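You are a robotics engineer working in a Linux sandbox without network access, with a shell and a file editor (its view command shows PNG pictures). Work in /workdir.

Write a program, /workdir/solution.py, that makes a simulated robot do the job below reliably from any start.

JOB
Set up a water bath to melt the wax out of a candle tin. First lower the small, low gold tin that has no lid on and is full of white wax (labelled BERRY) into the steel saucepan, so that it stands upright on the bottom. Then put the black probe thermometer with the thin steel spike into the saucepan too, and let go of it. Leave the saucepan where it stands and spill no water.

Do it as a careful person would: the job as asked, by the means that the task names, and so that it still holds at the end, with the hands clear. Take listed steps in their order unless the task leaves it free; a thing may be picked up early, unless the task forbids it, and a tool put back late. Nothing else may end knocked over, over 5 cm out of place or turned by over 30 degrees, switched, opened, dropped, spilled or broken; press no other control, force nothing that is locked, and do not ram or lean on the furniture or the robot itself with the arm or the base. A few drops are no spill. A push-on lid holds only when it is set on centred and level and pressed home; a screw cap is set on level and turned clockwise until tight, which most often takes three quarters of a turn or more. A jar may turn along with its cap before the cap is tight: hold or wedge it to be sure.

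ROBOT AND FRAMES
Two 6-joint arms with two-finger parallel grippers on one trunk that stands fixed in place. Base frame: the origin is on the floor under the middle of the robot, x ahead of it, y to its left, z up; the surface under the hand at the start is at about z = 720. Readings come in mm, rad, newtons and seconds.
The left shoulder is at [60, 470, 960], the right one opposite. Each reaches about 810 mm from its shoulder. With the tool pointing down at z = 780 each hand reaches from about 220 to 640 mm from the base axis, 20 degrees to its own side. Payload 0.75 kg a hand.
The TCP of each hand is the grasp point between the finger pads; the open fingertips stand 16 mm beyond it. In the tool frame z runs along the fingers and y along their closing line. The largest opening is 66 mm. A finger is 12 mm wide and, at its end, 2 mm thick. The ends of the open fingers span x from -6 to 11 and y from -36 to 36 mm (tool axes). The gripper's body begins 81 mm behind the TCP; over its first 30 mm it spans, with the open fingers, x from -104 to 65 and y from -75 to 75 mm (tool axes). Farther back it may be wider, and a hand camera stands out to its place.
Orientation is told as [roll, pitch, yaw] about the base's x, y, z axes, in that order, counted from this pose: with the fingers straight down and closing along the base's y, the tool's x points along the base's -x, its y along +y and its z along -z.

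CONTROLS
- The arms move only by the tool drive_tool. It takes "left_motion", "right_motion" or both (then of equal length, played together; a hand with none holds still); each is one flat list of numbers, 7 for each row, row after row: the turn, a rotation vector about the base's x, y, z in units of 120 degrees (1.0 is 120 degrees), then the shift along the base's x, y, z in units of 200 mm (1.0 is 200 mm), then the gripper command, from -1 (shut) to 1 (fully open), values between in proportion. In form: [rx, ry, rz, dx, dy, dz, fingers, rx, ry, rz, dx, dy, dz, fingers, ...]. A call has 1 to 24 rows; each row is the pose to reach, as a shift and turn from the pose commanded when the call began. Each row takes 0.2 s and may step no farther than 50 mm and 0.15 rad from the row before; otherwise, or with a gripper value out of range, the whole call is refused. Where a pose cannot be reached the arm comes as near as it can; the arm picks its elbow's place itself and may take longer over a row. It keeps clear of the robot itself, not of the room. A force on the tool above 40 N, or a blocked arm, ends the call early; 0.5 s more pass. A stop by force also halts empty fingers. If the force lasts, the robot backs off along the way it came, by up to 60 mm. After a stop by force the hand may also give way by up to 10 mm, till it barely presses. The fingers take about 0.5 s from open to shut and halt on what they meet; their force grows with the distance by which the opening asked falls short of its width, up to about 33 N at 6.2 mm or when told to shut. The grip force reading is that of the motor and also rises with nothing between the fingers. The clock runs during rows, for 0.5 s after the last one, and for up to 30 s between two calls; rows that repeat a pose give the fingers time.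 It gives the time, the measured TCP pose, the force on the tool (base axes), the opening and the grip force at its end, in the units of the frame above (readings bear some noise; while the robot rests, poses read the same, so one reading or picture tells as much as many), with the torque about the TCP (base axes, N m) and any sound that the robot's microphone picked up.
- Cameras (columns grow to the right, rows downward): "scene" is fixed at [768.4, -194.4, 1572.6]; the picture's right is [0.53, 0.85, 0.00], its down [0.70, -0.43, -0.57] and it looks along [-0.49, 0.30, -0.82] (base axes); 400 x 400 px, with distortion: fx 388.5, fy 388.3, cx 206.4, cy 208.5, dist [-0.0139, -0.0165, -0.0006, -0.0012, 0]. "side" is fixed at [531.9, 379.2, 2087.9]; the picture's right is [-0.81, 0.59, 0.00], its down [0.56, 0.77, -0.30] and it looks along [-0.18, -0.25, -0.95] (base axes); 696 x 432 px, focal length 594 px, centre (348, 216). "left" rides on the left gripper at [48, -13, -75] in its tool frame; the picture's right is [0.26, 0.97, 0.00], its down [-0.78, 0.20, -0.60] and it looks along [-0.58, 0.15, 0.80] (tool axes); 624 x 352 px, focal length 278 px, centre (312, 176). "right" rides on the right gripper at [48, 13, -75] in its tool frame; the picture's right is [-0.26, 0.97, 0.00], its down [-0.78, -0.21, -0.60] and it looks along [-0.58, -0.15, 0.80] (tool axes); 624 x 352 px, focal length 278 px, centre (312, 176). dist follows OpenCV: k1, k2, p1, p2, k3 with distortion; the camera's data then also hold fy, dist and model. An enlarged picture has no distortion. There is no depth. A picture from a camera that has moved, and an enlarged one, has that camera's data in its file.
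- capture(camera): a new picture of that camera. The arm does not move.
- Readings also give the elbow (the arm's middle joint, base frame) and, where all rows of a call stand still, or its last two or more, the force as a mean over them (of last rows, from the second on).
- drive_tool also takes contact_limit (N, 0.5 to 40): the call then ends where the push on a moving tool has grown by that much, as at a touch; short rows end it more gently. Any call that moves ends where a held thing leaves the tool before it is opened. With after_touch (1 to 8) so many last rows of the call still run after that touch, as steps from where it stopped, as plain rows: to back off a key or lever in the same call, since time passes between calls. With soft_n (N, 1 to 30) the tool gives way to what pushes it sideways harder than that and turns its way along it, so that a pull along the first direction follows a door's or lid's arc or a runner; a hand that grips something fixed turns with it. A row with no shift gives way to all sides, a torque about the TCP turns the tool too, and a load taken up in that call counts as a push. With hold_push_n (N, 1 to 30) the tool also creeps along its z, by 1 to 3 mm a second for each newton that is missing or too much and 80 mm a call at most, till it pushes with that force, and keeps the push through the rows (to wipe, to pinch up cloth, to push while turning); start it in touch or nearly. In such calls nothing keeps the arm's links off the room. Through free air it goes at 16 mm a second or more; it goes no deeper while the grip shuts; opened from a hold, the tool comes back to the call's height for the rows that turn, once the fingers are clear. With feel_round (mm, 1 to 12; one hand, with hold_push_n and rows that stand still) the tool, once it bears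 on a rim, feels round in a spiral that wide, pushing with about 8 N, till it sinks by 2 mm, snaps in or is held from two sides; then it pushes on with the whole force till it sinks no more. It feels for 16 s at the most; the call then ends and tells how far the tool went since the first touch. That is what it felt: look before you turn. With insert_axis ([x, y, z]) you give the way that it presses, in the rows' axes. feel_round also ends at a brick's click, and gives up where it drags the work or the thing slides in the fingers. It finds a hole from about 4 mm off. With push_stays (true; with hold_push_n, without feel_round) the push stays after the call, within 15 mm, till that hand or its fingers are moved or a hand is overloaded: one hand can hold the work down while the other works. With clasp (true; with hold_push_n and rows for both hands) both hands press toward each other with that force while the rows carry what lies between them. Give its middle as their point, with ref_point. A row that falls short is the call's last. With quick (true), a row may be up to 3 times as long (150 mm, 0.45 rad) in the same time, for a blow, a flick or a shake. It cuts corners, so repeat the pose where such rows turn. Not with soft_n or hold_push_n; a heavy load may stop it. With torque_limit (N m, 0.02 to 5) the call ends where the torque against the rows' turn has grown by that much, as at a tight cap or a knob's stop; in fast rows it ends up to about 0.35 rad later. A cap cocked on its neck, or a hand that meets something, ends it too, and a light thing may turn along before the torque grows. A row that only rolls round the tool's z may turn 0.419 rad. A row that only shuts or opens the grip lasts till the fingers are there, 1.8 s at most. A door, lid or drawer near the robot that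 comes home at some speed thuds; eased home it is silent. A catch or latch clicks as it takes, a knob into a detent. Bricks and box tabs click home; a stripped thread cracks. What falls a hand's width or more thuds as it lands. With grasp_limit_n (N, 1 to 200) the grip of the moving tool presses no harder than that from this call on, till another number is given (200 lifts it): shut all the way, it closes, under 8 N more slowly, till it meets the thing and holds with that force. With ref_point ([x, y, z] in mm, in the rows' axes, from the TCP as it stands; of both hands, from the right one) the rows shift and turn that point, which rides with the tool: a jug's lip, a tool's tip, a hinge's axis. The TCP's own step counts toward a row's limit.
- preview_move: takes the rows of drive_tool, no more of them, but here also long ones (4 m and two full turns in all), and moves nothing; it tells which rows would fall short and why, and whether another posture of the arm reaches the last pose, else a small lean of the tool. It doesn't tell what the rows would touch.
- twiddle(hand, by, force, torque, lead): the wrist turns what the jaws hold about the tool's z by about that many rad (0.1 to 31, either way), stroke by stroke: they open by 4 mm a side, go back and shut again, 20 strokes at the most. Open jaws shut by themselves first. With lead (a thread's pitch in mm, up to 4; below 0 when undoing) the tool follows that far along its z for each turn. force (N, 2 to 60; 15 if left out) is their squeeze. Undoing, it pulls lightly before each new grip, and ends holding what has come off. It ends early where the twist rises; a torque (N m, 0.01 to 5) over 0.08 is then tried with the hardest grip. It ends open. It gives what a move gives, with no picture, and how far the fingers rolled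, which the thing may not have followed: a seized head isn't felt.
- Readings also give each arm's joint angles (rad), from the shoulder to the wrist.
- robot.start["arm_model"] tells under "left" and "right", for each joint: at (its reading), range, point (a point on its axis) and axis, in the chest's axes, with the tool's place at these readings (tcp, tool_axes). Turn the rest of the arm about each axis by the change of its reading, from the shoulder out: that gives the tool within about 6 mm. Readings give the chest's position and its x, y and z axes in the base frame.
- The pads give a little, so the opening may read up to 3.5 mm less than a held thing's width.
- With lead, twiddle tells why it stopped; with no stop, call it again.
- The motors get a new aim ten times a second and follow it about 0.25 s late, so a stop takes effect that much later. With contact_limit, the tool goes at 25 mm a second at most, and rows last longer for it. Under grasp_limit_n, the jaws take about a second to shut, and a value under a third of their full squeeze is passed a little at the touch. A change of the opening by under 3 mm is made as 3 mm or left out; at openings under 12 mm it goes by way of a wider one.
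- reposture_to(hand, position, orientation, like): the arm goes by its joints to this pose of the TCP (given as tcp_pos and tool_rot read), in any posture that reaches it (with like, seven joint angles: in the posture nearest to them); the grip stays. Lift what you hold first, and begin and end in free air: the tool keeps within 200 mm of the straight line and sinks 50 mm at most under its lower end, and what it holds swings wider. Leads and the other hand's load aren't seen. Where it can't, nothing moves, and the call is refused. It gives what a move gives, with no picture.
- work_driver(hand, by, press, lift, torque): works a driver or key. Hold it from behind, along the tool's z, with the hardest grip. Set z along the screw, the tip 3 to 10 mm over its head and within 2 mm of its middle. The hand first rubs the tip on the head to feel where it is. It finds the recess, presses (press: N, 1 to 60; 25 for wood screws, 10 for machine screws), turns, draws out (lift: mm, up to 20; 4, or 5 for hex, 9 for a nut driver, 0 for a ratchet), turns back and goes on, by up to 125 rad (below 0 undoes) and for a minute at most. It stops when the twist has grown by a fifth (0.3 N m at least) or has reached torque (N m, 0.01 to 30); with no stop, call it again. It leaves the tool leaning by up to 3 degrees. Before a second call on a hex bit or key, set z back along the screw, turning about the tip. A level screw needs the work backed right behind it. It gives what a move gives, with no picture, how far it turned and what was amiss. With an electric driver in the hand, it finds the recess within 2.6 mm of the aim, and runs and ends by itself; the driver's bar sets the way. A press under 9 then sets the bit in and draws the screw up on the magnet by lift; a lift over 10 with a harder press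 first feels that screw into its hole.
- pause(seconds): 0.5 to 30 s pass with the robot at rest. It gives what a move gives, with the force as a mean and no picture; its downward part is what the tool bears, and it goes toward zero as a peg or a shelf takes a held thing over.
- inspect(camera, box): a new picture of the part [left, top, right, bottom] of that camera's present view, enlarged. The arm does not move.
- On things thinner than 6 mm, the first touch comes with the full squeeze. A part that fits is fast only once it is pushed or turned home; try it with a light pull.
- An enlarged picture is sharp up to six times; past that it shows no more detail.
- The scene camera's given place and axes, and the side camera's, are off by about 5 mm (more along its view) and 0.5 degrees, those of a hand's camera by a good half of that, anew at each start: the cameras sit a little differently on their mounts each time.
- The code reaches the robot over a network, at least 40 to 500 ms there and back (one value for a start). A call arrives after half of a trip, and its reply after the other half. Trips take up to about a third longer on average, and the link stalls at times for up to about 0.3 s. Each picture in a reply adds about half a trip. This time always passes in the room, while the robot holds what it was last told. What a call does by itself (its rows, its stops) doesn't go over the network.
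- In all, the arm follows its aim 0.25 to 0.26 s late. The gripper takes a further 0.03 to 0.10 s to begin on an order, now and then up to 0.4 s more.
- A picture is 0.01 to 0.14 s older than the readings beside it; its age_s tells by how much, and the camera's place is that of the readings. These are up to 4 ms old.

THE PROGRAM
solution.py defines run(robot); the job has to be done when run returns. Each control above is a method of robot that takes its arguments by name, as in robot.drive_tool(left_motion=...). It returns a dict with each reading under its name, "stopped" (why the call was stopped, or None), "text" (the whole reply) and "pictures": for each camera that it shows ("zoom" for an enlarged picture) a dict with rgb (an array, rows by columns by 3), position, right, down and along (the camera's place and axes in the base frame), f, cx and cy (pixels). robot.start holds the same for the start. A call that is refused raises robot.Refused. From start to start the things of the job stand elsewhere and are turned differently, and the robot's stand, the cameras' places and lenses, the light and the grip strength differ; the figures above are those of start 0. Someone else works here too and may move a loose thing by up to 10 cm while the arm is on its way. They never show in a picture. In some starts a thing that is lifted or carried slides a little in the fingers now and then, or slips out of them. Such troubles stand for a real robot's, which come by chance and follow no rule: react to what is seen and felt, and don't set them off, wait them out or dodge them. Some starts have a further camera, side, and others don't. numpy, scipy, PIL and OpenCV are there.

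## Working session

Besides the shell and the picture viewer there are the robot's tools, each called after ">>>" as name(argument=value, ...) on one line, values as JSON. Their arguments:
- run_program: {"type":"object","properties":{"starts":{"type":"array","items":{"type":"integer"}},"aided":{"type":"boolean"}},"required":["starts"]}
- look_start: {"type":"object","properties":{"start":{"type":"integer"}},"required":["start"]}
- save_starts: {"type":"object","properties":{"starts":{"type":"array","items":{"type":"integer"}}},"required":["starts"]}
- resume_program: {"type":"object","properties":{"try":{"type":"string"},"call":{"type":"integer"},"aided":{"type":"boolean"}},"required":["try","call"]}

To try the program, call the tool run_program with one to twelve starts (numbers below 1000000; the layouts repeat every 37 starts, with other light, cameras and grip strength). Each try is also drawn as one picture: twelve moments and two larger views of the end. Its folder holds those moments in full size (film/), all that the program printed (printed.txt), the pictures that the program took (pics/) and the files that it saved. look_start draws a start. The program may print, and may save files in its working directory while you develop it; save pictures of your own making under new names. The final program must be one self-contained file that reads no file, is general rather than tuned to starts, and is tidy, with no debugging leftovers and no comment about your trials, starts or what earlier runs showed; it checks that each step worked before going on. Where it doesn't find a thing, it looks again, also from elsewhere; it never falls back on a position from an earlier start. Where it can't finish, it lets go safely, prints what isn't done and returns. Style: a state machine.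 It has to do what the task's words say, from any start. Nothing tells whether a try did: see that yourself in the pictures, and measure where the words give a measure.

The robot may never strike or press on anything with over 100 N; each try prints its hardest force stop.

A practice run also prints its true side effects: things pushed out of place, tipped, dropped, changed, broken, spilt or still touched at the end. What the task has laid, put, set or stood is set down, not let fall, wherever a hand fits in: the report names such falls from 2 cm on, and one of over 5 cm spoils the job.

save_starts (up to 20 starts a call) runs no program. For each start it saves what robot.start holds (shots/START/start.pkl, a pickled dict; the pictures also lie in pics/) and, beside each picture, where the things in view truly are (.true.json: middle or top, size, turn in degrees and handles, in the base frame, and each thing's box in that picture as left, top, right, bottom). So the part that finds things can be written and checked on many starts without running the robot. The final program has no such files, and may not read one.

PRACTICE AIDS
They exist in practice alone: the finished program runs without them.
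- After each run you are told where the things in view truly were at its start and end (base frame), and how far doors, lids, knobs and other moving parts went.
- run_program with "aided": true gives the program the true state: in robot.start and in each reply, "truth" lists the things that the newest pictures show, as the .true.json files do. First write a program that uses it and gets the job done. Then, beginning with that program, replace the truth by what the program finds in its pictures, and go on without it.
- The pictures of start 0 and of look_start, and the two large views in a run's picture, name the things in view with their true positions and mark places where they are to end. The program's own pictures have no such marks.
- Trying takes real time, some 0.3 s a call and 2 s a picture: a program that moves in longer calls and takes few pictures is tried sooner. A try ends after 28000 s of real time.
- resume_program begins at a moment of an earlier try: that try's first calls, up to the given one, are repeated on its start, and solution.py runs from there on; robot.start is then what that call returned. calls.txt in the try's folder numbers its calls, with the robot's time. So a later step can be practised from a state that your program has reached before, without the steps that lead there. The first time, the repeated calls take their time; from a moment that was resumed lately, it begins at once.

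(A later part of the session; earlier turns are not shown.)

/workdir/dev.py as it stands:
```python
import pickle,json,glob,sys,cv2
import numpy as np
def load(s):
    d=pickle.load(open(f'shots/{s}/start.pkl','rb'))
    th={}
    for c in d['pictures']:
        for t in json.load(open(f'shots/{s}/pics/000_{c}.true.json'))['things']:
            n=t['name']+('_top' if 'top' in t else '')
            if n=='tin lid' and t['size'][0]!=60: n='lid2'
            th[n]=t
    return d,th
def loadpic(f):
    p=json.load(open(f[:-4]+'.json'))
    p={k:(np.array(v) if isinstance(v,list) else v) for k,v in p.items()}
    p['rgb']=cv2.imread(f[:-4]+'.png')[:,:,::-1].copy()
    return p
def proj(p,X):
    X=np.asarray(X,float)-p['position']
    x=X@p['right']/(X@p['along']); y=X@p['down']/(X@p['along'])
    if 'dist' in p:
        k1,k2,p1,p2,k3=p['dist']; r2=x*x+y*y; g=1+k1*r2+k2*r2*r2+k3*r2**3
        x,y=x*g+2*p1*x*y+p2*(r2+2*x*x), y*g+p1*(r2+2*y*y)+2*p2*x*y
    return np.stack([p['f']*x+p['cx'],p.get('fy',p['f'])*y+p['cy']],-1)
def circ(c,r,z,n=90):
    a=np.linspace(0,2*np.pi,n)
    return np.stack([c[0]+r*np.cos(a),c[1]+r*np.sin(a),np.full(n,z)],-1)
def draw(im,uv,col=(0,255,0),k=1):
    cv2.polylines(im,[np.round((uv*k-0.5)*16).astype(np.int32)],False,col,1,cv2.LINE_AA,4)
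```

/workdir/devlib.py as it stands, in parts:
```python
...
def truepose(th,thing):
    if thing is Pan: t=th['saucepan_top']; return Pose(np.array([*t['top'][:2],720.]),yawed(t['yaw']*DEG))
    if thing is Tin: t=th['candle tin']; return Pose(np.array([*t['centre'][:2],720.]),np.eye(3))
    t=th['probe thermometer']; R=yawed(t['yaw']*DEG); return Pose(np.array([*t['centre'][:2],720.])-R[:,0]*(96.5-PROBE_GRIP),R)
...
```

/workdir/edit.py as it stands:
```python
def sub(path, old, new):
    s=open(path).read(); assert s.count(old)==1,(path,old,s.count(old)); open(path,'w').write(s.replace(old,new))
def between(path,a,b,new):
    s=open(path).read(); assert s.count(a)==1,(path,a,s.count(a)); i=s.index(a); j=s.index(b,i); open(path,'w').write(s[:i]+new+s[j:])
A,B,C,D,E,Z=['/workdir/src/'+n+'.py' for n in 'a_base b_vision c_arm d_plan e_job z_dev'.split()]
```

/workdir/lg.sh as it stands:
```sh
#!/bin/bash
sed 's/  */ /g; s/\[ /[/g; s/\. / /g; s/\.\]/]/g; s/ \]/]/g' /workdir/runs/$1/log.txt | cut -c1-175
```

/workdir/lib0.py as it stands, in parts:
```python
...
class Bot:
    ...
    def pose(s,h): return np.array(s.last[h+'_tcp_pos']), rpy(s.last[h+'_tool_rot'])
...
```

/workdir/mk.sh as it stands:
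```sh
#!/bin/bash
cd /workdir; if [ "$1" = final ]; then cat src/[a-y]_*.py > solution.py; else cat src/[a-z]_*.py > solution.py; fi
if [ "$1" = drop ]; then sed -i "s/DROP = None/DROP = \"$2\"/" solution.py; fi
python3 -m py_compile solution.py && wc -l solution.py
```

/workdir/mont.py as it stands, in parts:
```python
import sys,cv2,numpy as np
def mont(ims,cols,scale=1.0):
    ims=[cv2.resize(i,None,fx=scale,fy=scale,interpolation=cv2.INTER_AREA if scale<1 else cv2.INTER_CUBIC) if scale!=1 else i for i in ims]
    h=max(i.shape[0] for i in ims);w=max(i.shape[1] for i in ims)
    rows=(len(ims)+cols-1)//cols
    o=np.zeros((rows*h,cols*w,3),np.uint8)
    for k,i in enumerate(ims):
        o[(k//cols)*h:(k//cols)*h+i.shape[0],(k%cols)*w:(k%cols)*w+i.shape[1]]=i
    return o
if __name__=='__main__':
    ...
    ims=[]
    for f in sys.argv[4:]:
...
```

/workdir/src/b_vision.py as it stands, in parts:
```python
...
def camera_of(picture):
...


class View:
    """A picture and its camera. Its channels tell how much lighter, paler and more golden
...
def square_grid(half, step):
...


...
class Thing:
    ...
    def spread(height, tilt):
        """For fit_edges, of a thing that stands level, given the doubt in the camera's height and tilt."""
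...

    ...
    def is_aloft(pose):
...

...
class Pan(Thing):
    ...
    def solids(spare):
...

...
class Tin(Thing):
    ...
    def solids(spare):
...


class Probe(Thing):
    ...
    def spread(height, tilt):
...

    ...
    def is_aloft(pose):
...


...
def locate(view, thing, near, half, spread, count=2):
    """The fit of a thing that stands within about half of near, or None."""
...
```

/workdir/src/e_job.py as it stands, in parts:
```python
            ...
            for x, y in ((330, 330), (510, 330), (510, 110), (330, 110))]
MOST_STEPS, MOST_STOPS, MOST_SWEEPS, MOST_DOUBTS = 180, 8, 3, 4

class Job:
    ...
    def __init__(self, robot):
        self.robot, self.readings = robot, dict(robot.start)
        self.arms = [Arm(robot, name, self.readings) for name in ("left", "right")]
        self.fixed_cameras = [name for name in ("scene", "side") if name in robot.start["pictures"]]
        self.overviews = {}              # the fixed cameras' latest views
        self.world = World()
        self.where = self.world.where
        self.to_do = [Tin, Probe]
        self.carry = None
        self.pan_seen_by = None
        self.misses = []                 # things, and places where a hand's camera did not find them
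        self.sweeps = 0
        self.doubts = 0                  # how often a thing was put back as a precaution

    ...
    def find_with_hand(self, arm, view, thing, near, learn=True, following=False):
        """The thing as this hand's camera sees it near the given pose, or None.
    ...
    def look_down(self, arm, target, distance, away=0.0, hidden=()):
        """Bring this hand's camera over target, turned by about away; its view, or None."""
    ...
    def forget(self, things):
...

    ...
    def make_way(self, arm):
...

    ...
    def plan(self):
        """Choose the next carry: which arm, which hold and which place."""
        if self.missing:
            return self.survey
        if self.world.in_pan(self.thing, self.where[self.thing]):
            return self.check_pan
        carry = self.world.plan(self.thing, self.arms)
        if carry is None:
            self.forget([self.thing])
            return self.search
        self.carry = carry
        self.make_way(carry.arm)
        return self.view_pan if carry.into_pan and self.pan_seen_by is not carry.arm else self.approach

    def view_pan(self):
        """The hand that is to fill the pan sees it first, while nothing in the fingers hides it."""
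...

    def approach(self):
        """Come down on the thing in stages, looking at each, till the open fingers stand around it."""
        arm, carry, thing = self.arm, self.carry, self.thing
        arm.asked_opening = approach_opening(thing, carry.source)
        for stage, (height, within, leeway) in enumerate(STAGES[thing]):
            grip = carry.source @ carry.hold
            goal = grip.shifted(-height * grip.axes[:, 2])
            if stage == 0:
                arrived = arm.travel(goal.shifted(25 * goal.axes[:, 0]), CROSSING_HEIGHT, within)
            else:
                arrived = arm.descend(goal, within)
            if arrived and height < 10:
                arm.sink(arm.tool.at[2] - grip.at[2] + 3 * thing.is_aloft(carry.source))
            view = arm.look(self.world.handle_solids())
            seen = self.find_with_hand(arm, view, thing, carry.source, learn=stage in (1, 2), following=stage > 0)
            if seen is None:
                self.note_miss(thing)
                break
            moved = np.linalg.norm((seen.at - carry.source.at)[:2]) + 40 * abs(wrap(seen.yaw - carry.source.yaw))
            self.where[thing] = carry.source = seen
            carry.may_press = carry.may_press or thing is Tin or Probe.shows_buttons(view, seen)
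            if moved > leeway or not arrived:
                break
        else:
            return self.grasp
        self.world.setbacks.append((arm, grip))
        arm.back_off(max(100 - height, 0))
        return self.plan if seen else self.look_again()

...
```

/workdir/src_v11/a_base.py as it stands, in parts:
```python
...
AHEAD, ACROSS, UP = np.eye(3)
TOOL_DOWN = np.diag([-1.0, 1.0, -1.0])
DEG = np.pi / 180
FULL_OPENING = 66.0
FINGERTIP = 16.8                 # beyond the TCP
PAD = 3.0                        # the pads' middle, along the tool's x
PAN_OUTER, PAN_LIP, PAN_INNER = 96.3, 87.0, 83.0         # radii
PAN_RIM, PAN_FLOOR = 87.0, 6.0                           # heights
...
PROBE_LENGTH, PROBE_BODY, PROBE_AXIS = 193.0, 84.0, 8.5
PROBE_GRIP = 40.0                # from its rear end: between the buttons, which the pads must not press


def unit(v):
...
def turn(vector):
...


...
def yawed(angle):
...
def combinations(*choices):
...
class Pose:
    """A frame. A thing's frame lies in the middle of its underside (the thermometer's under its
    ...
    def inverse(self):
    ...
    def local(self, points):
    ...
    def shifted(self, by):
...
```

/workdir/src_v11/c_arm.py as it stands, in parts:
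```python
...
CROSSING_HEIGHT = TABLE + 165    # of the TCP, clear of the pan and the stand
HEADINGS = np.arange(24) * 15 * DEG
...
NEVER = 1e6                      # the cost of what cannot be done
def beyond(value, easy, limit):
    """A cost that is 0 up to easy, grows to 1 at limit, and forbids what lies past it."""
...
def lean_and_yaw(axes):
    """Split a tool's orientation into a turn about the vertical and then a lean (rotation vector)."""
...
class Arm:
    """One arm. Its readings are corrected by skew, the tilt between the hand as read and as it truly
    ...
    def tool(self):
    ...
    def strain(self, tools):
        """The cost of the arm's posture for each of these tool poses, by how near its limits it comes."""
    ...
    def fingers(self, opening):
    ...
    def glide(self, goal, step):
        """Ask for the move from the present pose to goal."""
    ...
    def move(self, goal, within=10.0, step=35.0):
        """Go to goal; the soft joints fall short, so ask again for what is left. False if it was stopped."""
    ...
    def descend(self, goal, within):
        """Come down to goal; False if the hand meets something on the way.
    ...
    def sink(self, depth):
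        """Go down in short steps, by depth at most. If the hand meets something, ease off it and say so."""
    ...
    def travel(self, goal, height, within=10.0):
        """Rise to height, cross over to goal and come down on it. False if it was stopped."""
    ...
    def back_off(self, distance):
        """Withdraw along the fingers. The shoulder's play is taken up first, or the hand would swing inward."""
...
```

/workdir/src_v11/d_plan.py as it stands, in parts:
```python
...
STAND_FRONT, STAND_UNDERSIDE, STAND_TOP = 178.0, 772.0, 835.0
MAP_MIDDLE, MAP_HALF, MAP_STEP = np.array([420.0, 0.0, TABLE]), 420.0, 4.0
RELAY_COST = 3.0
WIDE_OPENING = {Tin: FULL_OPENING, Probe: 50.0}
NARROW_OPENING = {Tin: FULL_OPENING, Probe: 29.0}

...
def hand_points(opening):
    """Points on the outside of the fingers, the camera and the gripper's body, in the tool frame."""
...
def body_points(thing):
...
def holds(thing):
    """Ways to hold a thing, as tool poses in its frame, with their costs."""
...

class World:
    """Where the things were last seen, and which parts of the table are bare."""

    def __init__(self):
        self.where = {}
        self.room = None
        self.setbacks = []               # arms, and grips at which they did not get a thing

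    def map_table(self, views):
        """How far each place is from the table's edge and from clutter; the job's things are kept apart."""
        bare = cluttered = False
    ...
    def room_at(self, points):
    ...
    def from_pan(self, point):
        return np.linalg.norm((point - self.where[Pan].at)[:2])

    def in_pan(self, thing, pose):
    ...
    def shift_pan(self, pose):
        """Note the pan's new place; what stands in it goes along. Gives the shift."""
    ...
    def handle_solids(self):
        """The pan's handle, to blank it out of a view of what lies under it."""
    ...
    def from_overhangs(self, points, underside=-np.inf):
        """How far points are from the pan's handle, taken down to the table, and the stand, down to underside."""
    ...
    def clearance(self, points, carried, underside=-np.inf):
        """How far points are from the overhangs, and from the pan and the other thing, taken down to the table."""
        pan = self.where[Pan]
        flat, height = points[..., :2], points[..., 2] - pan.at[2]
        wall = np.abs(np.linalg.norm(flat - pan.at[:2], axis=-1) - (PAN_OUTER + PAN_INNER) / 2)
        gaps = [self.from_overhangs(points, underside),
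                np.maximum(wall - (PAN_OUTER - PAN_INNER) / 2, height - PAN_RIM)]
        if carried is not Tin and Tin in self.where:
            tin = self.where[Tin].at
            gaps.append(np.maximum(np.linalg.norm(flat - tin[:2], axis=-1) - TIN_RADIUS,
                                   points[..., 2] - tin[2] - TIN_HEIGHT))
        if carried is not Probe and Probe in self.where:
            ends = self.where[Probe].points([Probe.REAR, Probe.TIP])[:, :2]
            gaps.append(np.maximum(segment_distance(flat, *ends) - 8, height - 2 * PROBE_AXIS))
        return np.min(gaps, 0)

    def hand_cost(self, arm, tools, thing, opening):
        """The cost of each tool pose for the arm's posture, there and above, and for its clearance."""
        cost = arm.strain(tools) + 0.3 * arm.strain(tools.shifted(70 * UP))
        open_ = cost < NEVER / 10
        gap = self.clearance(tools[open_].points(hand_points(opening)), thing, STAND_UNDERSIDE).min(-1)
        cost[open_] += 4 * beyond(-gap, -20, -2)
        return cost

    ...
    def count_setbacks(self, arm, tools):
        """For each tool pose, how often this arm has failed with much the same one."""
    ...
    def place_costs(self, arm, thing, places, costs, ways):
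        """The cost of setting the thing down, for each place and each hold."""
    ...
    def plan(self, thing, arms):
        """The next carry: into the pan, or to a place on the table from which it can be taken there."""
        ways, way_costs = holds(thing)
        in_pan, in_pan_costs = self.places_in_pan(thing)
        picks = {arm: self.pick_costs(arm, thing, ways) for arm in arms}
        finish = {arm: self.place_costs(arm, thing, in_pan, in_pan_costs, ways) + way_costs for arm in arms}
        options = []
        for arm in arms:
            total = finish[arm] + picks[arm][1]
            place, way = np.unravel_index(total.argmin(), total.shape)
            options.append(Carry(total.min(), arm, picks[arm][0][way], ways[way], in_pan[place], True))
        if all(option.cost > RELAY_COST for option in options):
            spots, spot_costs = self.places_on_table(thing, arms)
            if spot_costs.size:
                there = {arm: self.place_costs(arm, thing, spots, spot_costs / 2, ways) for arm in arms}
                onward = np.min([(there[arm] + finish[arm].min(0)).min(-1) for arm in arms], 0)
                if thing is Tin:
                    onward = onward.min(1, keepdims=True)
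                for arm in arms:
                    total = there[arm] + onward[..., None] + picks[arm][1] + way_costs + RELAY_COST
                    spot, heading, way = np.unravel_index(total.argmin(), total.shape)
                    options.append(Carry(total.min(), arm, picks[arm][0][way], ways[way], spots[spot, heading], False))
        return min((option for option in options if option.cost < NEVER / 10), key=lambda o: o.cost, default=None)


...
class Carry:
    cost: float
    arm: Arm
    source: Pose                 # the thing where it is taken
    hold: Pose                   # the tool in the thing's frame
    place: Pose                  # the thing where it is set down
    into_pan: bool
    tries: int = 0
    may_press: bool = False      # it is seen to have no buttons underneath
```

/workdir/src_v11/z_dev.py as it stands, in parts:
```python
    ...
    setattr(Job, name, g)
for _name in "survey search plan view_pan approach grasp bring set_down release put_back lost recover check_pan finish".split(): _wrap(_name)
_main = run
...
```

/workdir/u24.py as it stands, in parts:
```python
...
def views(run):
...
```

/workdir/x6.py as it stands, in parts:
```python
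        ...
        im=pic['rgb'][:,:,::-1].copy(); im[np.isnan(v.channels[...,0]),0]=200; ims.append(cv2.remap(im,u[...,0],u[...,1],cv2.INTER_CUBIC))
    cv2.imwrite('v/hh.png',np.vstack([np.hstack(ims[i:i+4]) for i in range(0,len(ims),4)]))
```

```bash
cd /workdir && cat > x9.py <<'E'
from devlib import *
R='/workdir/runs/041_start183/pics/'
for n in ('002','094','160','188'):
    v=View(loadpic(R+n+'_side.png')); f=locate(v,Pan,np.array([330,60,720.]),60,Pan.spread(0,0)); g=locate(v,Probe,np.array([320,-100,720.]),100,Probe.spread(0,0))
    print(n,'pan',f and f.pose.at,'probe',g and (g.pose.at,round(g.pose.yaw/DEG)))
ims=[]
for n in (100,114,122,126,130,136,142,149,152,157,166,170,175,180,194,198,202,209,213,217):
    p=loadpic(R+'%03d_right.png'%n); sg=1
    nom=Pose(np.array([48,13*sg,-75.]),np.array([[-0.26*sg,0.97,0],[-0.78,-0.205*sg,-0.6],[-0.58,-0.15*sg,0.8]]).T); u,_,vt=np.linalg.svd(nom.axes); nom.axes=u@vt
    t=camera_of(p)@nom.inverse(); l,y=lean_and_yaw(t.axes)
    print(n,np.round(t.at),np.round(l[:2]/DEG),round(y/DEG),end=' | ')
    if n in (114,122,126,130,136,142,149,152,175,180,209,213):
        im=cv2.resize(p['rgb'][:,:,::-1],(312,176),interpolation=cv2.INTER_AREA); cv2.putText(im,str(n),(4,16),0,0.6,(0,255,0),2); ims.append(im)
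cv2.imwrite('v/hh.png',np.vstack([np.hstack(ims[i:i+4]) for i in range(0,len(ims),4)]))
E
python3 x9.py
```

```text
002 pan [334.4  45.8 720. ] probe (array([ 323.5, -141.7,  720. ]), 169)
094 pan [335.  46. 720.] probe (array([ 330.2, -121.2,  720. ]), 175)
160 pan [335.   46.4 720. ] probe (array([343., -65., 720.]), -180)
188 pan [322.5  70.8 720. ] probe (array([342.5, -65. , 720. ]), -180)
100 [ 396. -128.  838.] [ 4. 19.] 174 | 114 [ 345. -126.  745.] [ 3. 18.] 179 | 122 [ 397. -131.  832.] [ 2. 19.] -179 | 126 [ 352. -134.  788.] [ 2. 19.] 180 | 130 [ 353. -129.  776.] [ 3. 19.] 179 | 136 [ 342. -126.  744.] [ 2. 19.] 180 | 142 [ 346. -125.  779.] [ 2. 19.] -180 | 149 [374. -15. 921.] [ 7. -8.] 136 | 152 [383. -11. 920.] [ 5. -8.] 148 | 157 [290.  -5. 923.] [-3. -4.] 48 | 166 [408. -70. 838.] [ 3. 19.] 179 | 170 [368. -72. 794.] [ 1. 19.] -175 | 175 [353. -69. 760.] [ 0. 20.] -174 | 180 [358. -67. 744.] [ 1. 19.] -176 | 194 [407. -71. 838.] [ 3. 19.] 180 | 198 [368. -72. 789.] [ 0. 19.] -175 | 202 [355. -71. 761.] [ 0. 19.] -174 | 209 [349. -67. 735.] [ 0. 20.] -175 | 213 [348. -67. 766.] [-1. 20.] -175 | 217 [363. -26. 922.] [ -9. -11.] 123 | 
```

View /workdir/v/hh.png

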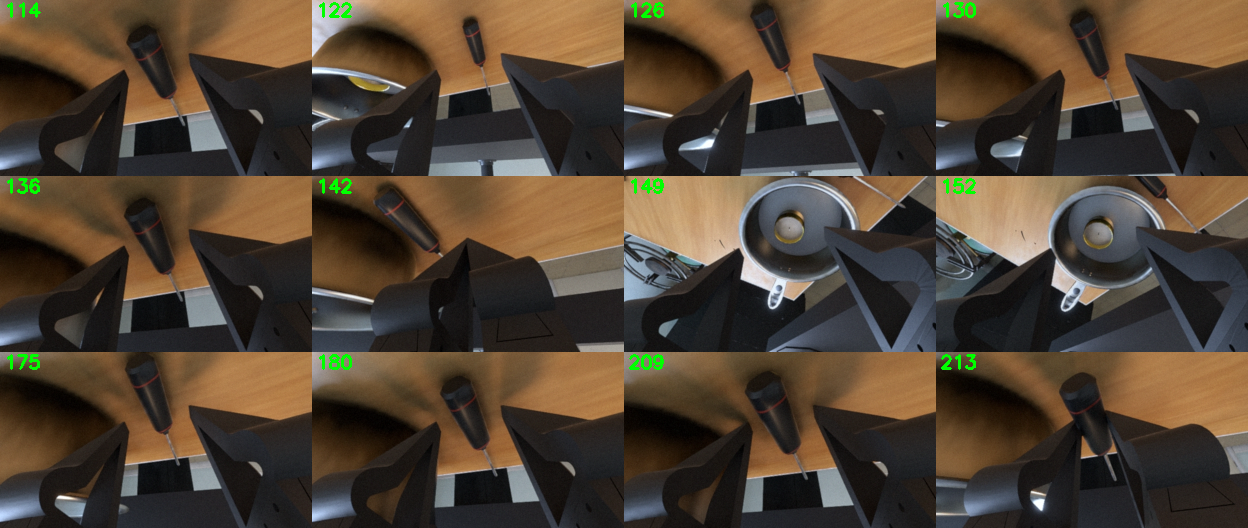

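```bash
cd /workdir && python3 - <<'E'
from edit import *
sub(D,'''RELAY_COST = 3.0
''','''RELAY_COST = 3.0
CLEAR_OF_PAN = 175.0             # from its axis: there the hand fits around the thermometer, however it lies
''')
sub(A,'''PROBE_GRIP = 40.0                # from its rear end: between the buttons, which the pads must not press
''','''PROBE_GRIP = 40.0                # from its rear end: between the buttons, which the pads must not press
SPIKE_GRIP = 170.0               # likewise, for dragging it
''')
sub(D,'''        return np.linalg.norm((point - self.where[Pan].at)[:2])
''','''        return np.linalg.norm((point - self.where[Pan].at)[..., :2], axis=-1)
''')
sub(D,'''        wall = np.abs(np.linalg.norm(flat - pan.at[:2], axis=-1) - (PAN_OUTER + PAN_INNER) / 2)
''','''        wall = np.abs(self.from_pan(points) - (PAN_OUTER + PAN_INNER) / 2)
''')
sub(D,'''    def hand_cost(self, arm, tools, thing, opening):''','''    def straddles_pan(self, points):
        """For each set of points, whether the pan's wall runs between them."""
        low, inside = points[..., 2] < self.where[Pan].at[2] + PAN_RIM, self.from_pan(points) < PAN_LIP
        return (low & inside).any(-1) & (low & ~inside).any(-1)

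    def hand_cost(self, arm, tools, thing, opening):''')
sub(D,'''        gap = self.clearance(tools[open_].points(hand_points(opening)), thing, STAND_UNDERSIDE).min(-1)
        cost[open_] += 4 * beyond(-gap, -20, -2)
''','''        points = tools[open_].points(hand_points(opening))
        gap = self.clearance(points, thing, STAND_UNDERSIDE).min(-1)
        cost[open_] += 4 * beyond(-gap, -20, -2) + NEVER * self.straddles_pan(points)
''')
sub(D,'''        return min((option for option in options if option.cost < NEVER / 10), key=lambda o: o.cost, default=None)
''','''        return cheapest(options)

    def plan_drag(self, arms):
        """For a thermometer that lies too near the pan to be taken: a hold on its spike and a place farther out."""
        seen, (ways, way_costs) = self.where[Probe], holds(Probe)
        if Probe.is_aloft(seen) or self.from_pan(seen.at) > CLEAR_OF_PAN:
            return None
        ways = ways.shifted((SPIKE_GRIP - PROBE_GRIP) * AHEAD)
        shifts = np.pad(square_grid(105, 15).reshape(-1, 2), ((0, 0), (0, 1)))
        places = Pose(seen.at + shifts, np.tile(seen.axes, (len(shifts), 1, 1)))
        points, length = places.points(body_points(Probe)), np.linalg.norm(shifts, axis=1)
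        gap = np.minimum(self.room_at(points), self.clearance(points, Probe)).min(-1)
        gain = self.from_pan(places.at) - self.from_pan(seen.at)
        costs = length / 60 + beyond(-gap, -40, -5) + NEVER * (gain < np.maximum(0.7 * length, 30))
        costs += 4 * beyond(-self.from_pan(places.at), -CLEAR_OF_PAN, -PAN_OUTER)
        tools, options = seen @ ways, []
        for arm in arms:
            picks = self.hand_cost(arm, tools, Probe, WIDE_OPENING[Probe]) + NEVER * (self.count_setbacks(arm, tools) > 1)
            total = self.place_costs(arm, Probe, places, costs, ways) + picks + way_costs
            place, way = np.unravel_index(total.argmin(), total.shape)
            options.append(Carry(total.min(), arm, seen, ways[way], places[place], False, by_spike=True))
        return cheapest(options)


def cheapest(carries):
    return min((carry for carry in carries if carry.cost < NEVER / 10), key=lambda carry: carry.cost, default=None)
''')
sub(D,'''            picks = self.hand_cost(arm, tools, Probe, WIDE_OPENING[Probe]) + NEVER * (self.count_setbacks(arm, tools) > 1)
''','''            picks = self.hand_cost(arm, tools, Probe, WIDE_OPENING[Probe])
            picks += NEVER * (self.count_setbacks(arm, tools) > 1)
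''')
sub(D,'''    into_pan: bool
''','''    into_pan: bool
    by_spike: bool = False
''')
sub(E,'''        carry = self.world.plan(self.thing, self.arms)
''','''        carry = self.world.plan(self.thing, self.arms)
        if carry is None and self.thing is Probe:
            carry = self.world.plan_drag(self.arms)
''')
sub(E,'''        self.make_way(carry.arm)
        return self.view_pan''','''        self.make_way(carry.arm)
        if carry.by_spike:
            return self.drag
        return self.view_pan''')
sub(E,'''    def approach(self):''','''    def drag(self):
        """Pinch the thermometer's spike and draw it away from the pan; then look where it has got to."""
        arm, carry = self.arm, self.carry
        self.world.setbacks.append((arm, carry.source @ carry.hold))
        view = self.look_down(arm, carry.source.at, 140, hidden=self.world.handle_solids())
        seen = view and self.find_with_hand(arm, view, Probe, carry.source)
        if seen and np.linalg.norm((seen @ carry.hold).at - (carry.source @ carry.hold).at) < 30:
            grip, arm.asked_opening = seen @ carry.hold, WIDE_OPENING[Probe]
            above, near = (grip.shifted(-height * grip.axes[:, 2]) for height in (65, 8))
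            if arm.travel(above, CROSSING_HEIGHT, 5) and arm.descend(near, 3):
                arm.sink(arm.tool.at[2] - grip.at[2] + 4)
                arm.fingers(0.0)
                arm.move(arm.tool.shifted(carry.place.at - carry.source.at + 6 * UP), step=15)
                arm.fingers(NARROW_OPENING[Probe])
            arm.back_off(70)
        self.forget([Probe])
        return self.search

    def approach(self):''')
sub(Z,'view_pan approach grasp bring set_down release put_back lost','view_pan drag approach grasp bring set_down release put_back lost')
E
./mk.sh; cat > y1.py <<'E'
from devlib import *
import types
same=0
for s in range(37):
    st,th=load(s); st['pictures']={k:v for k,v in st['pictures'].items()}
    arms=[Arm(None,n,dict(st)) for n in ('left','right')]; w=World()
    for t in (Pan,Tin,Probe): w.where[t]=truepose(th,t)
    w.map_table([View(st['pictures'][c],hidden=[x for a in arms for x in a.solids()]) for c in ('scene','side') if c in st['pictures']])
    out=[]
    for old in (1,0):
        if old: w.straddles_pan=lambda p:np.zeros(p.shape[:-2],bool)
        else: del w.straddles_pan
        w.where[Tin]=truepose(th,Tin); c=w.plan(Tin,arms); w.where[Tin]=w.where[Pan].shifted(np.array([0,20,6.])); d=w.plan(Probe,arms)
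        out.append((round(c.cost,3),round(d.cost,3)))
    same+=out[0]==out[1]
    if out[0]!=out[1]: print(s,out)
    if s%3==0:
        r=[]
        for a in np.arange(-150,-29,40)*DEG:
          for flip in (1,-1):
            w.where[Probe]=Pose(w.where[Pan].at+112*yawed(a)@AHEAD,yawed(a+flip*np.pi/2))
            r.append('T' if w.plan(Probe,arms) else 'd' if w.plan_drag(arms) else '-')
        print(s,''.join(r),end='  ')
print('same',same)
E
time python3 y1.py
```

```text
1704 solution.py
0 d-d-dddd  3 --d-d-dd  6 d-d--ddd  9 d-d--ddd  12 d-dd-d-d  15 --d-dd-d  18 d-dd-d-d  21 d-d-dddd  23 [(np.float64(5.991), np.float64(8.263)), (np.float64(6.507), np.float64(8.263))]
24 d-d--d-d  27 d-d--ddd  30 --d-dddd  33 d-d-dddd  36 ----d-d-  same 36
real	6m31.651s
user	5m34.208s
sys	0m53.122s
```

>>> resume_program(try="041_start183", call=137)

```text
start 183: the program ran to its end; ended at 251 s after 68 calls; force stops 0; side effects: none; picture: runs/042_start183/film.png
truly, at the start (base frame, mm): candle tin middle [538.0, -155.0, 738.0], turned 158.0 degrees; saucepan top [337.0, 48.0, 726.0], turned 102.0 degrees; probe thermometer middle [271.0, -129.0, 728.0], turned 169.0 degrees; saucepan middle [322.0, 118.0, 763.0], turned 102.0 degrees; thermometer power button middle [346.0, -143.0, 738.0], slid to -0.0 (shut 0.0, open 1.0); tin lid middle [400.0, -350.0, 726.0], turned -90.0 degrees; crumpled tissue middle [605.0, -26.0, 729.0], its own corners [[578.0, 10.0, 726.0], [584.0, -53.0, 720.0], [632.0, -56.0, 720.0], [626.0, -1.0, 721.0]], 61% lying open; scale power button middle [707.0, -183.0, 744.0], slid to -0.0 (shut 0.0, open 1.0); scale tare button middle [709.0, -200.0, 744.0], slid to -0.0 (shut 0.0, open 1.0); scale light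 button middle [712.0, -217.0, 744.0], slid to -0.0 (shut 0.0, open 1.0); paper tissue middle [665.0, -337.0, 720.0], its own corners [[593.0, -324.0, 720.0], [647.0, -408.0, 720.0], [736.0, -351.0, 720.0], [683.0, -267.0, 720.0]], 100% lying open; notebook cover middle [638.0, -390.0, 726.0], turned to -0.0 degrees (shut 0.0, open 178.0); notebook middle [638.0, -390.0, 723.0], turned -76.0 degrees; lighter middle [694.0, 18.0, 726.0], turned -60.0 degrees
truly, at the end (base frame, mm): candle tin middle [351.0, 55.0, 744.0], turned 175.0 degrees; saucepan top [337.0, 48.0, 726.0], turned 102.0 degrees; probe thermometer middle [290.0, -64.0, 730.0], turned -179.0 degrees; saucepan middle [322.0, 118.0, 763.0], turned 102.0 degrees; tin lid middle [400.0, -350.0, 726.0], turned -90.0 degrees
truly, parts that move: thermometer power button slides from 0 (shut) to 1 (open) mm: -0 at the start, -0 to -0 on the way, -0 at the end; scale power button slides from 0 (shut) to 1 (open) mm: -0 at the start, -0 to -0 on the way, -0 at the end; scale tare button slides from 0 (shut) to 1 (open) mm: -0 at the start, -0 to -0 on the way, -0 at the end; scale light button slides from 0 (shut) to 1 (open) mm: -0 at the start, -0 to -0 on the way, -0 at the end; notebook cover turns from 0 (shut) to 178 (open) degrees: -0 at the start, -0 to -0 on the way, -0 at the end; lighter button slides from 0 (shut) to 4 (open) mm: -0 at the start, -0 to -0 on the way, -0 at the end
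resumed ['left', 'right', 'scene', 'side']
Not done: not seen to be in the saucepan: thermometer
t249 surveys 8 approaches 0 grasps 0 search search search search search search search search
```

```bash
cd /workdir && ./lg.sh 042_start183 | grep -v ' cmd ' | grep ' ok ' | head -7 | cut -c1-110; cat > y2.py <<'E'
from devlib import *
P=pickle.load(open('runs/042_start183/views.pkl','rb')); st,th=load(183%37)
arms=[Arm(None,n,dict(st)) for n in ('left','right')]; w=World()
w.where[Pan]=Pose(np.array([337,48,720.]),yawed(102*DEG)); w.where[Tin]=Pose(np.array([351,55,726.]),np.eye(3)); w.where[Probe]=Pose(np.array([346,-63,720.]),yawed(-179*DEG))
w.map_table([View(v[0],None,v[3]) for v in P['views'][2:8] if v[0]['rgb'].shape[:2] in ((400,400),(432,696))])
if __name__=='__main__':
  ways,wc=holds(Probe); names=list(product((0,180),(-35,-25,-14,-7,0,7,14,21),(0,-5,5,-10,10,-15,15)))
  for s in (150,170):
    tools=w.where[Probe]@ways.shifted((s-40)*AHEAD); pts=tools.points(hand_points(50)); a=arms[1]
    gap=w.clearance(pts,Probe,STAND_UNDERSIDE).min(-1); ov=w.from_overhangs(pts,STAND_UNDERSIDE).min(-1); sn=a.strain(tools)
    print(s,' '.join('%s:g%.0f/o%.0f/s%.0f'%(n[:2],gap[k],ov[k],min(sn[k],99)) for k,n in enumerate(names) if n[2]==0))
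  print(w.room_at(np.array([[x,y,720.] for x in (195,220,260) for y in (-63,-130)])))
  c=w.plan_drag(arms); print(c and (c.cost,c.arm.name,c.place.at,c.hold.at))
E
python3 y2.py
```

```text
 fit o005 sauce ok sup 0.74 seen 1.00 [332.9 48.6 720] d [-0.1 -2.4 0] n [0 0] yaw 0
 fit o007 candl ok sup 0.84 seen 1.00 [351.4 60.5 720] d [1.9 0.5 0] n [0 0] yaw 0
 fit o008 therm ok sup 0.74 seen 1.00 [344.3 -61.2 720] d [-1.7 0.8 0] n [0 0] yaw -179
 fit o010 sauce ok sup 0.83 seen 0.73 [324.6 30.3 721.7] d [-8.3 -18.3 1.7] n [3 6] yaw 102
 fit o010 candl ok sup 0.94 seen 1.00 [347.6 57.5 731.4] d [0.4 1.2 1.3] n [-1.4 -2.3] yaw -0
 fit o013 therm ok sup 0.74 seen 1.00 [344.2 -61.2 720] d [-1.8 0.8 0] n [0 0] yaw -179
 fit o017 therm ok sup 0.76 seen 0.88 [354.2 -59.4 717.5] d [2.2 2.6 -2.5] n [-0.9 -0.1] yaw -173
150 (0, -35):g-9/o-9/s1 (0, -25):g-16/o-16/s0 (0, -14):g-27/o-27/s0 (0, -7):g-29/o-29/s0 (0, 0):g-15/o-15/s0 (0, 7):g-5/o-5/s0 (0, 14):g-7/o8/s0 (0, 21):g-5/o17/s1 (180, -35):g-14/o-14/s1 (180, -25):g-13/o-13/s0 (180, -14):g-26/o-26/s0 (180, -7):g-16/o-16/s0 (180, 0):g-5/o-5/s0 (180, 7):g-3/o5/s0 (180, 14):g-2/o16/s0 (180, 21):g-5/o27/s0
170 (0, -35):g-18/o-18/s0 (0, -25):g-23/o-23/s0 (0, -14):g-27/o-27/s0 (0, -7):g-29/o-29/s0 (0, 0):g-15/o-15/s0 (0, 7):g-7/o-7/s0 (0, 14):g-2/o-0/s0 (0, 21):g-2/o5/s0 (180, -35):g-14/o-14/s1 (180, -25):g-26/o-26/s0 (180, -14):g-30/o-30/s0 (180, -7):g-25/o-25/s0 (180, 0):g-24/o-24/s0 (180, 7):g-15/o-15/s0 (180, 14):g-4/o-4/s0 (180, 21):g-6/o7/s0
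[ 0.   0.   4.  16.  35.2 56. ]
None
```

```bash
cd /workdir && cat > y3.py <<'E'
from y2 import *
ways,wc=holds(Probe); names=list(product((0,180),(-35,-25,-14,-7,0,7,14,21),(0,-5,5,-10,10,-15,15)))
for op in (50,29):
  for s in (130,150,170,182):
    tools=w.where[Probe]@ways.shifted((s-40)*AHEAD); pts=tools.points(hand_points(op))
    g=w.clearance(pts,Probe,STAND_UNDERSIDE); gap=g.min(-1)-100*w.straddles_pan(pts)
    print(op,s,' '.join('%s:g%.0f@%d z%.1f'%(names[k],gap[k],g[k].argmin(),pts[k,:,2].min()-720) for k in np.argsort(-gap)[:3]))
E
python3 y3.py
```

```text
50 130 (180, -7, -15):g3@31 z0.0 (180, -7, -10):g2@4 z0.0 (180, 0, -15):g1@4 z0.0
50 150 (180, 7, -15):g3@6 z0.0 (0, 21, -15):g2@15 z0.0 (180, 7, -10):g-2@6 z0.0
50 170 (0, 21, -10):g-1@23 z0.0 (0, 21, -15):g-4@23 z0.0 (0, 14, -5):g-5@23 z0.0
50 182 (0, 21, -10):g-4@23 z0.0 (0, 14, -5):g-5@23 z0.0 (0, 7, 0):g-7@22 z1.2
29 130 (180, 0, -15):g6@6 z2.7 (180, -7, -10):g3@31 z1.8 (180, -7, -15):g3@31 z2.7
29 150 (180, 7, -10):g6@18 z1.8 (180, 14, -15):g6@34 z2.6 (180, 7, -15):g5@18 z2.7
29 170 (0, 21, -10):g-1@23 z1.7 (0, 21, -15):g-4@23 z2.5 (0, 14, -5):g-5@23 z0.9
29 182 (0, 21, -10):g-4@23 z1.7 (0, 14, -5):g-5@23 z0.9 (0, 7, 0):g-7@22 z1.2
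```

```bash
cd /workdir && python3 - <<'E'
from edit import *
sub(A,'''SPIKE_GRIP = 170.0               # likewise, for dragging it
''','')
sub(D,'''CLEAR_OF_PAN = 175.0             # from its axis: there the hand fits around the thermometer, however it lies
''','''CLEAR_OF_PAN = 175.0             # from its axis: there the hand fits around the thermometer, however it lies
RAKE_GAP, RAKE_STROKE = 20.0, 105.0
''')
sub(D,'''

class World:''','''

def rakes(side):
    """Poses of the shut hand, its tips on one side (1 or -1) of the thermometer's spike, leaning over it."""
    along, lean, slant, yaw = combinations((100, 120, 140), (20 * DEG, 30 * DEG), (-0.5, 0, 0.5), HEADINGS[::2])
    axes = turn(side * lean[:, None] * (yawed(slant) @ AHEAD)) @ yawed(yaw) @ TOOL_DOWN
    tips = np.outer(along - PROBE_GRIP, AHEAD) + [0, side * RAKE_GAP, 4]
    return Pose(tips - axes @ [PAD, 0, FINGERTIP], axes), (along - 100) / 30 + (lean / DEG / 30) ** 2


class World:''')
between(D,'    def plan_drag(self, arms):','''

def cheapest(''','''    def plan_rake(self, arms):
        """For a thermometer that lies too near the pan to be taken: a stroke that draws its spike outward."""
        seen = self.where[Probe]
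        if Probe.is_aloft(seen) or self.from_pan(seen.at) > CLEAR_OF_PAN:
            return None
        side = np.copysign(1, seen.local(self.where[Pan].at)[1])
        (ways, way_costs), swept = rakes(side), seen.shifted(-side * RAKE_STROKE * seen.axes[:, 1])
        way_costs += beyond(-self.room_at((swept @ ways).at), -25, -4)
        options = []
        for arm in arms:
            total = way_costs + sum(self.hand_cost(arm, pose @ ways, Probe, 0.0) for pose in (seen, swept))
            options.append(Carry(total.min(), arm, seen, ways[total.argmin()], swept, False))
        return cheapest(options)
''')
sub(D,'''    by_spike: bool = False
''','')
between(E,'''        carry = self.world.plan(self.thing, self.arms)
''','''        self.carry = carry
''','''        carry = self.world.plan(self.thing, self.arms)
        if carry is None and self.thing is Probe and self.strokes < MOST_STROKES:
            return self.rake
        if carry is None:
            self.forget([self.thing])
            return self.search
''')
sub(E,'''        if carry.by_spike:
            return self.drag
''','')
between(E,'    def drag(self):','    def approach(self):','''    def rake(self):
        """No hand fits around the thermometer. If the pan is in the way, draw it out with the fingertips."""
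        self.strokes += 1
        stroke = self.world.plan_rake(self.arms)
        if stroke:
            arm = stroke.arm
            view = self.look_down(arm, stroke.source.at, 140, hidden=self.world.handle_solids())
            pan, seen = (view and self.find_with_hand(arm, view, thing, self.where[thing]) for thing in (Pan, Probe))
            if pan and seen:
                self.world.shift_pan(pan)
                self.where[Probe] = seen
            stroke = pan and seen and self.world.plan_rake([arm])
        if stroke:
            start, arm.asked_opening = stroke.source @ stroke.hold, 0.0
            above, near = (start.shifted(-height * start.axes[:, 2]) for height in (65, 8))
            if arm.travel(above, CROSSING_HEIGHT, 5) and arm.descend(near, 3):
                arm.sink(arm.tool.at[2] - start.at[2] + 4)
                arm.glide(arm.tool.shifted(stroke.place.at - stroke.source.at), 12)
            arm.back_off(70)
            arm.fingers(FULL_OPENING)
        self.forget([Probe])
        return self.search

''')
sub(E,'MOST_STEPS, MOST_STOPS, MOST_SWEEPS, MOST_DOUBTS = 180, 8, 3, 4','MOST_STEPS, MOST_STOPS, MOST_SWEEPS, MOST_DOUBTS, MOST_STROKES = 180, 8, 3, 4, 5')
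sub(E,'''        self.doubts = 0 ''','''        self.strokes = 0                 # tries at raking the thermometer away from the pan
        self.doubts = 0 ''')
sub(Z,'view_pan drag approach','view_pan rake approach')
E
./mk.sh; sed -i 's/plan_drag/plan_rake/' y2.py; cat > y4.py <<'E'
from y2 import *
c=w.plan_rake(arms); t=c.source@c.hold; print(c.cost,c.arm.name,t.at,lean_and_yaw(t.axes),c.place.at,w.clearance(t.points(hand_points(0)),Probe,STAND_UNDERSIDE).min())
for s in range(0,37,3):
    st,th=load(s); w=World()
    for t in (Pan,Tin,Probe): w.where[t]=truepose(th,t)
    w.map_table([View(st['pictures'][c]) for c in ('scene','side') if c in st['pictures']]); w.where[Tin]=w.where[Pan].shifted(np.array([0,20,6.])); r=''
    for a in np.arange(-150,-29,40)*DEG:
        for flip in (1,-1):
            w.where[Probe]=Pose(w.where[Pan].at+112*yawed(a)@AHEAD,yawed(a+flip*np.pi/2)); r+='r' if w.plan_rake(arms) else '-'
    print(s,r,end='  ')
E
python3 y4.py
```

```text
1707 solution.py
4.78604533403497 right [271.1 -50.7 738.9] (array([ 0.3,  0.2, -0. ]), np.float64(-0.5061454830783555)) [ 347.8 -168.   720. ] 4.2366884902357
0 r-rr-r--  3 --r--r--  6 r-rrrr--  9 r--r-r--  12 r-rr----  15 --r--r-r  18 r-rr-r--  21 --r-rr-r  24 r-r--r--  27 --r-rr-r  30 --r--r--  33 --r--r--  36 --r-----  
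```

>>> resume_program(try="041_start183", call=137)

```text
start 183: the program ran to its end; ended at 416 s after 188 calls; force stops 0; side effects: none; picture: runs/043_start183/film.png
truly, at the start (base frame, mm): candle tin middle [538.0, -155.0, 738.0], turned 158.0 degrees; saucepan top [337.0, 48.0, 726.0], turned 102.0 degrees; probe thermometer middle [271.0, -129.0, 728.0], turned 169.0 degrees; saucepan middle [322.0, 118.0, 763.0], turned 102.0 degrees; thermometer power button middle [346.0, -143.0, 738.0], slid to -0.0 (shut 0.0, open 1.0); tin lid middle [400.0, -350.0, 726.0], turned -90.0 degrees; crumpled tissue middle [605.0, -26.0, 729.0], its own corners [[578.0, 10.0, 726.0], [584.0, -53.0, 720.0], [632.0, -56.0, 720.0], [626.0, -1.0, 721.0]], 61% lying open; scale power button middle [707.0, -183.0, 744.0], slid to -0.0 (shut 0.0, open 1.0); scale tare button middle [709.0, -200.0, 744.0], slid to -0.0 (shut 0.0, open 1.0); scale light button middle [712.0, -217.0, 744.0], slid to -0.0 (shut 0.0, open 1.0); paper tissue middle [665.0, -337.0, 720.0], its own corners [[593.0, -324.0, 720.0], [647.0, -408.0, 720.0], [736.0, -351.0, 720.0], [683.0, -267.0, 720.0]], 100% lying open; notebook cover middle [638.0, -390.0, 726.0], turned to -0.0 degrees (shut 0.0, open 178.0); notebook middle [638.0, -390.0, 723.0], turned -76.0 degrees; lighter middle [694.0, 18.0, 726.0], turned -60.0 degrees
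truly, at the end (base frame, mm): candle tin middle [351.0, 55.0, 744.0], turned 175.0 degrees; saucepan top [337.0, 48.0, 726.0], turned 102.0 degrees; probe thermometer middle [325.0, 33.0, 773.0], turned 115.0 degrees; saucepan middle [322.0, 118.0, 763.0], turned 102.0 degrees; tin lid middle [400.0, -350.0, 726.0], turned -90.0 degrees
truly, parts that move: thermometer power button slides from 0 (shut) to 1 (open) mm: -0 at the start, -0 to -0 on the way, -0 at the end; scale power button slides from 0 (shut) to 1 (open) mm: -0 at the start, -0 to -0 on the way, -0 at the end; scale tare button slides from 0 (shut) to 1 (open) mm: -0 at the start, -0 to -0 on the way, -0 at the end; scale light button slides from 0 (shut) to 1 (open) mm: -0 at the start, -0 to -0 on the way, -0 at the end; notebook cover turns from 0 (shut) to 178 (open) degrees: -0 at the start, -0 to -0 on the way, -0 at the end; lighter button slides from 0 (shut) to 4 (open) mm: -0 at the start, -0 to -0 on the way, -0 at the end
resumed ['left', 'right', 'scene', 'side']
The thermometer is not in the fingers; looking for it again.
Done: the tin stands in the saucepan and the thermometer leans in it.
t416 surveys 5 approaches 4 grasps 2 rake search rake search rake search lost recover search
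```

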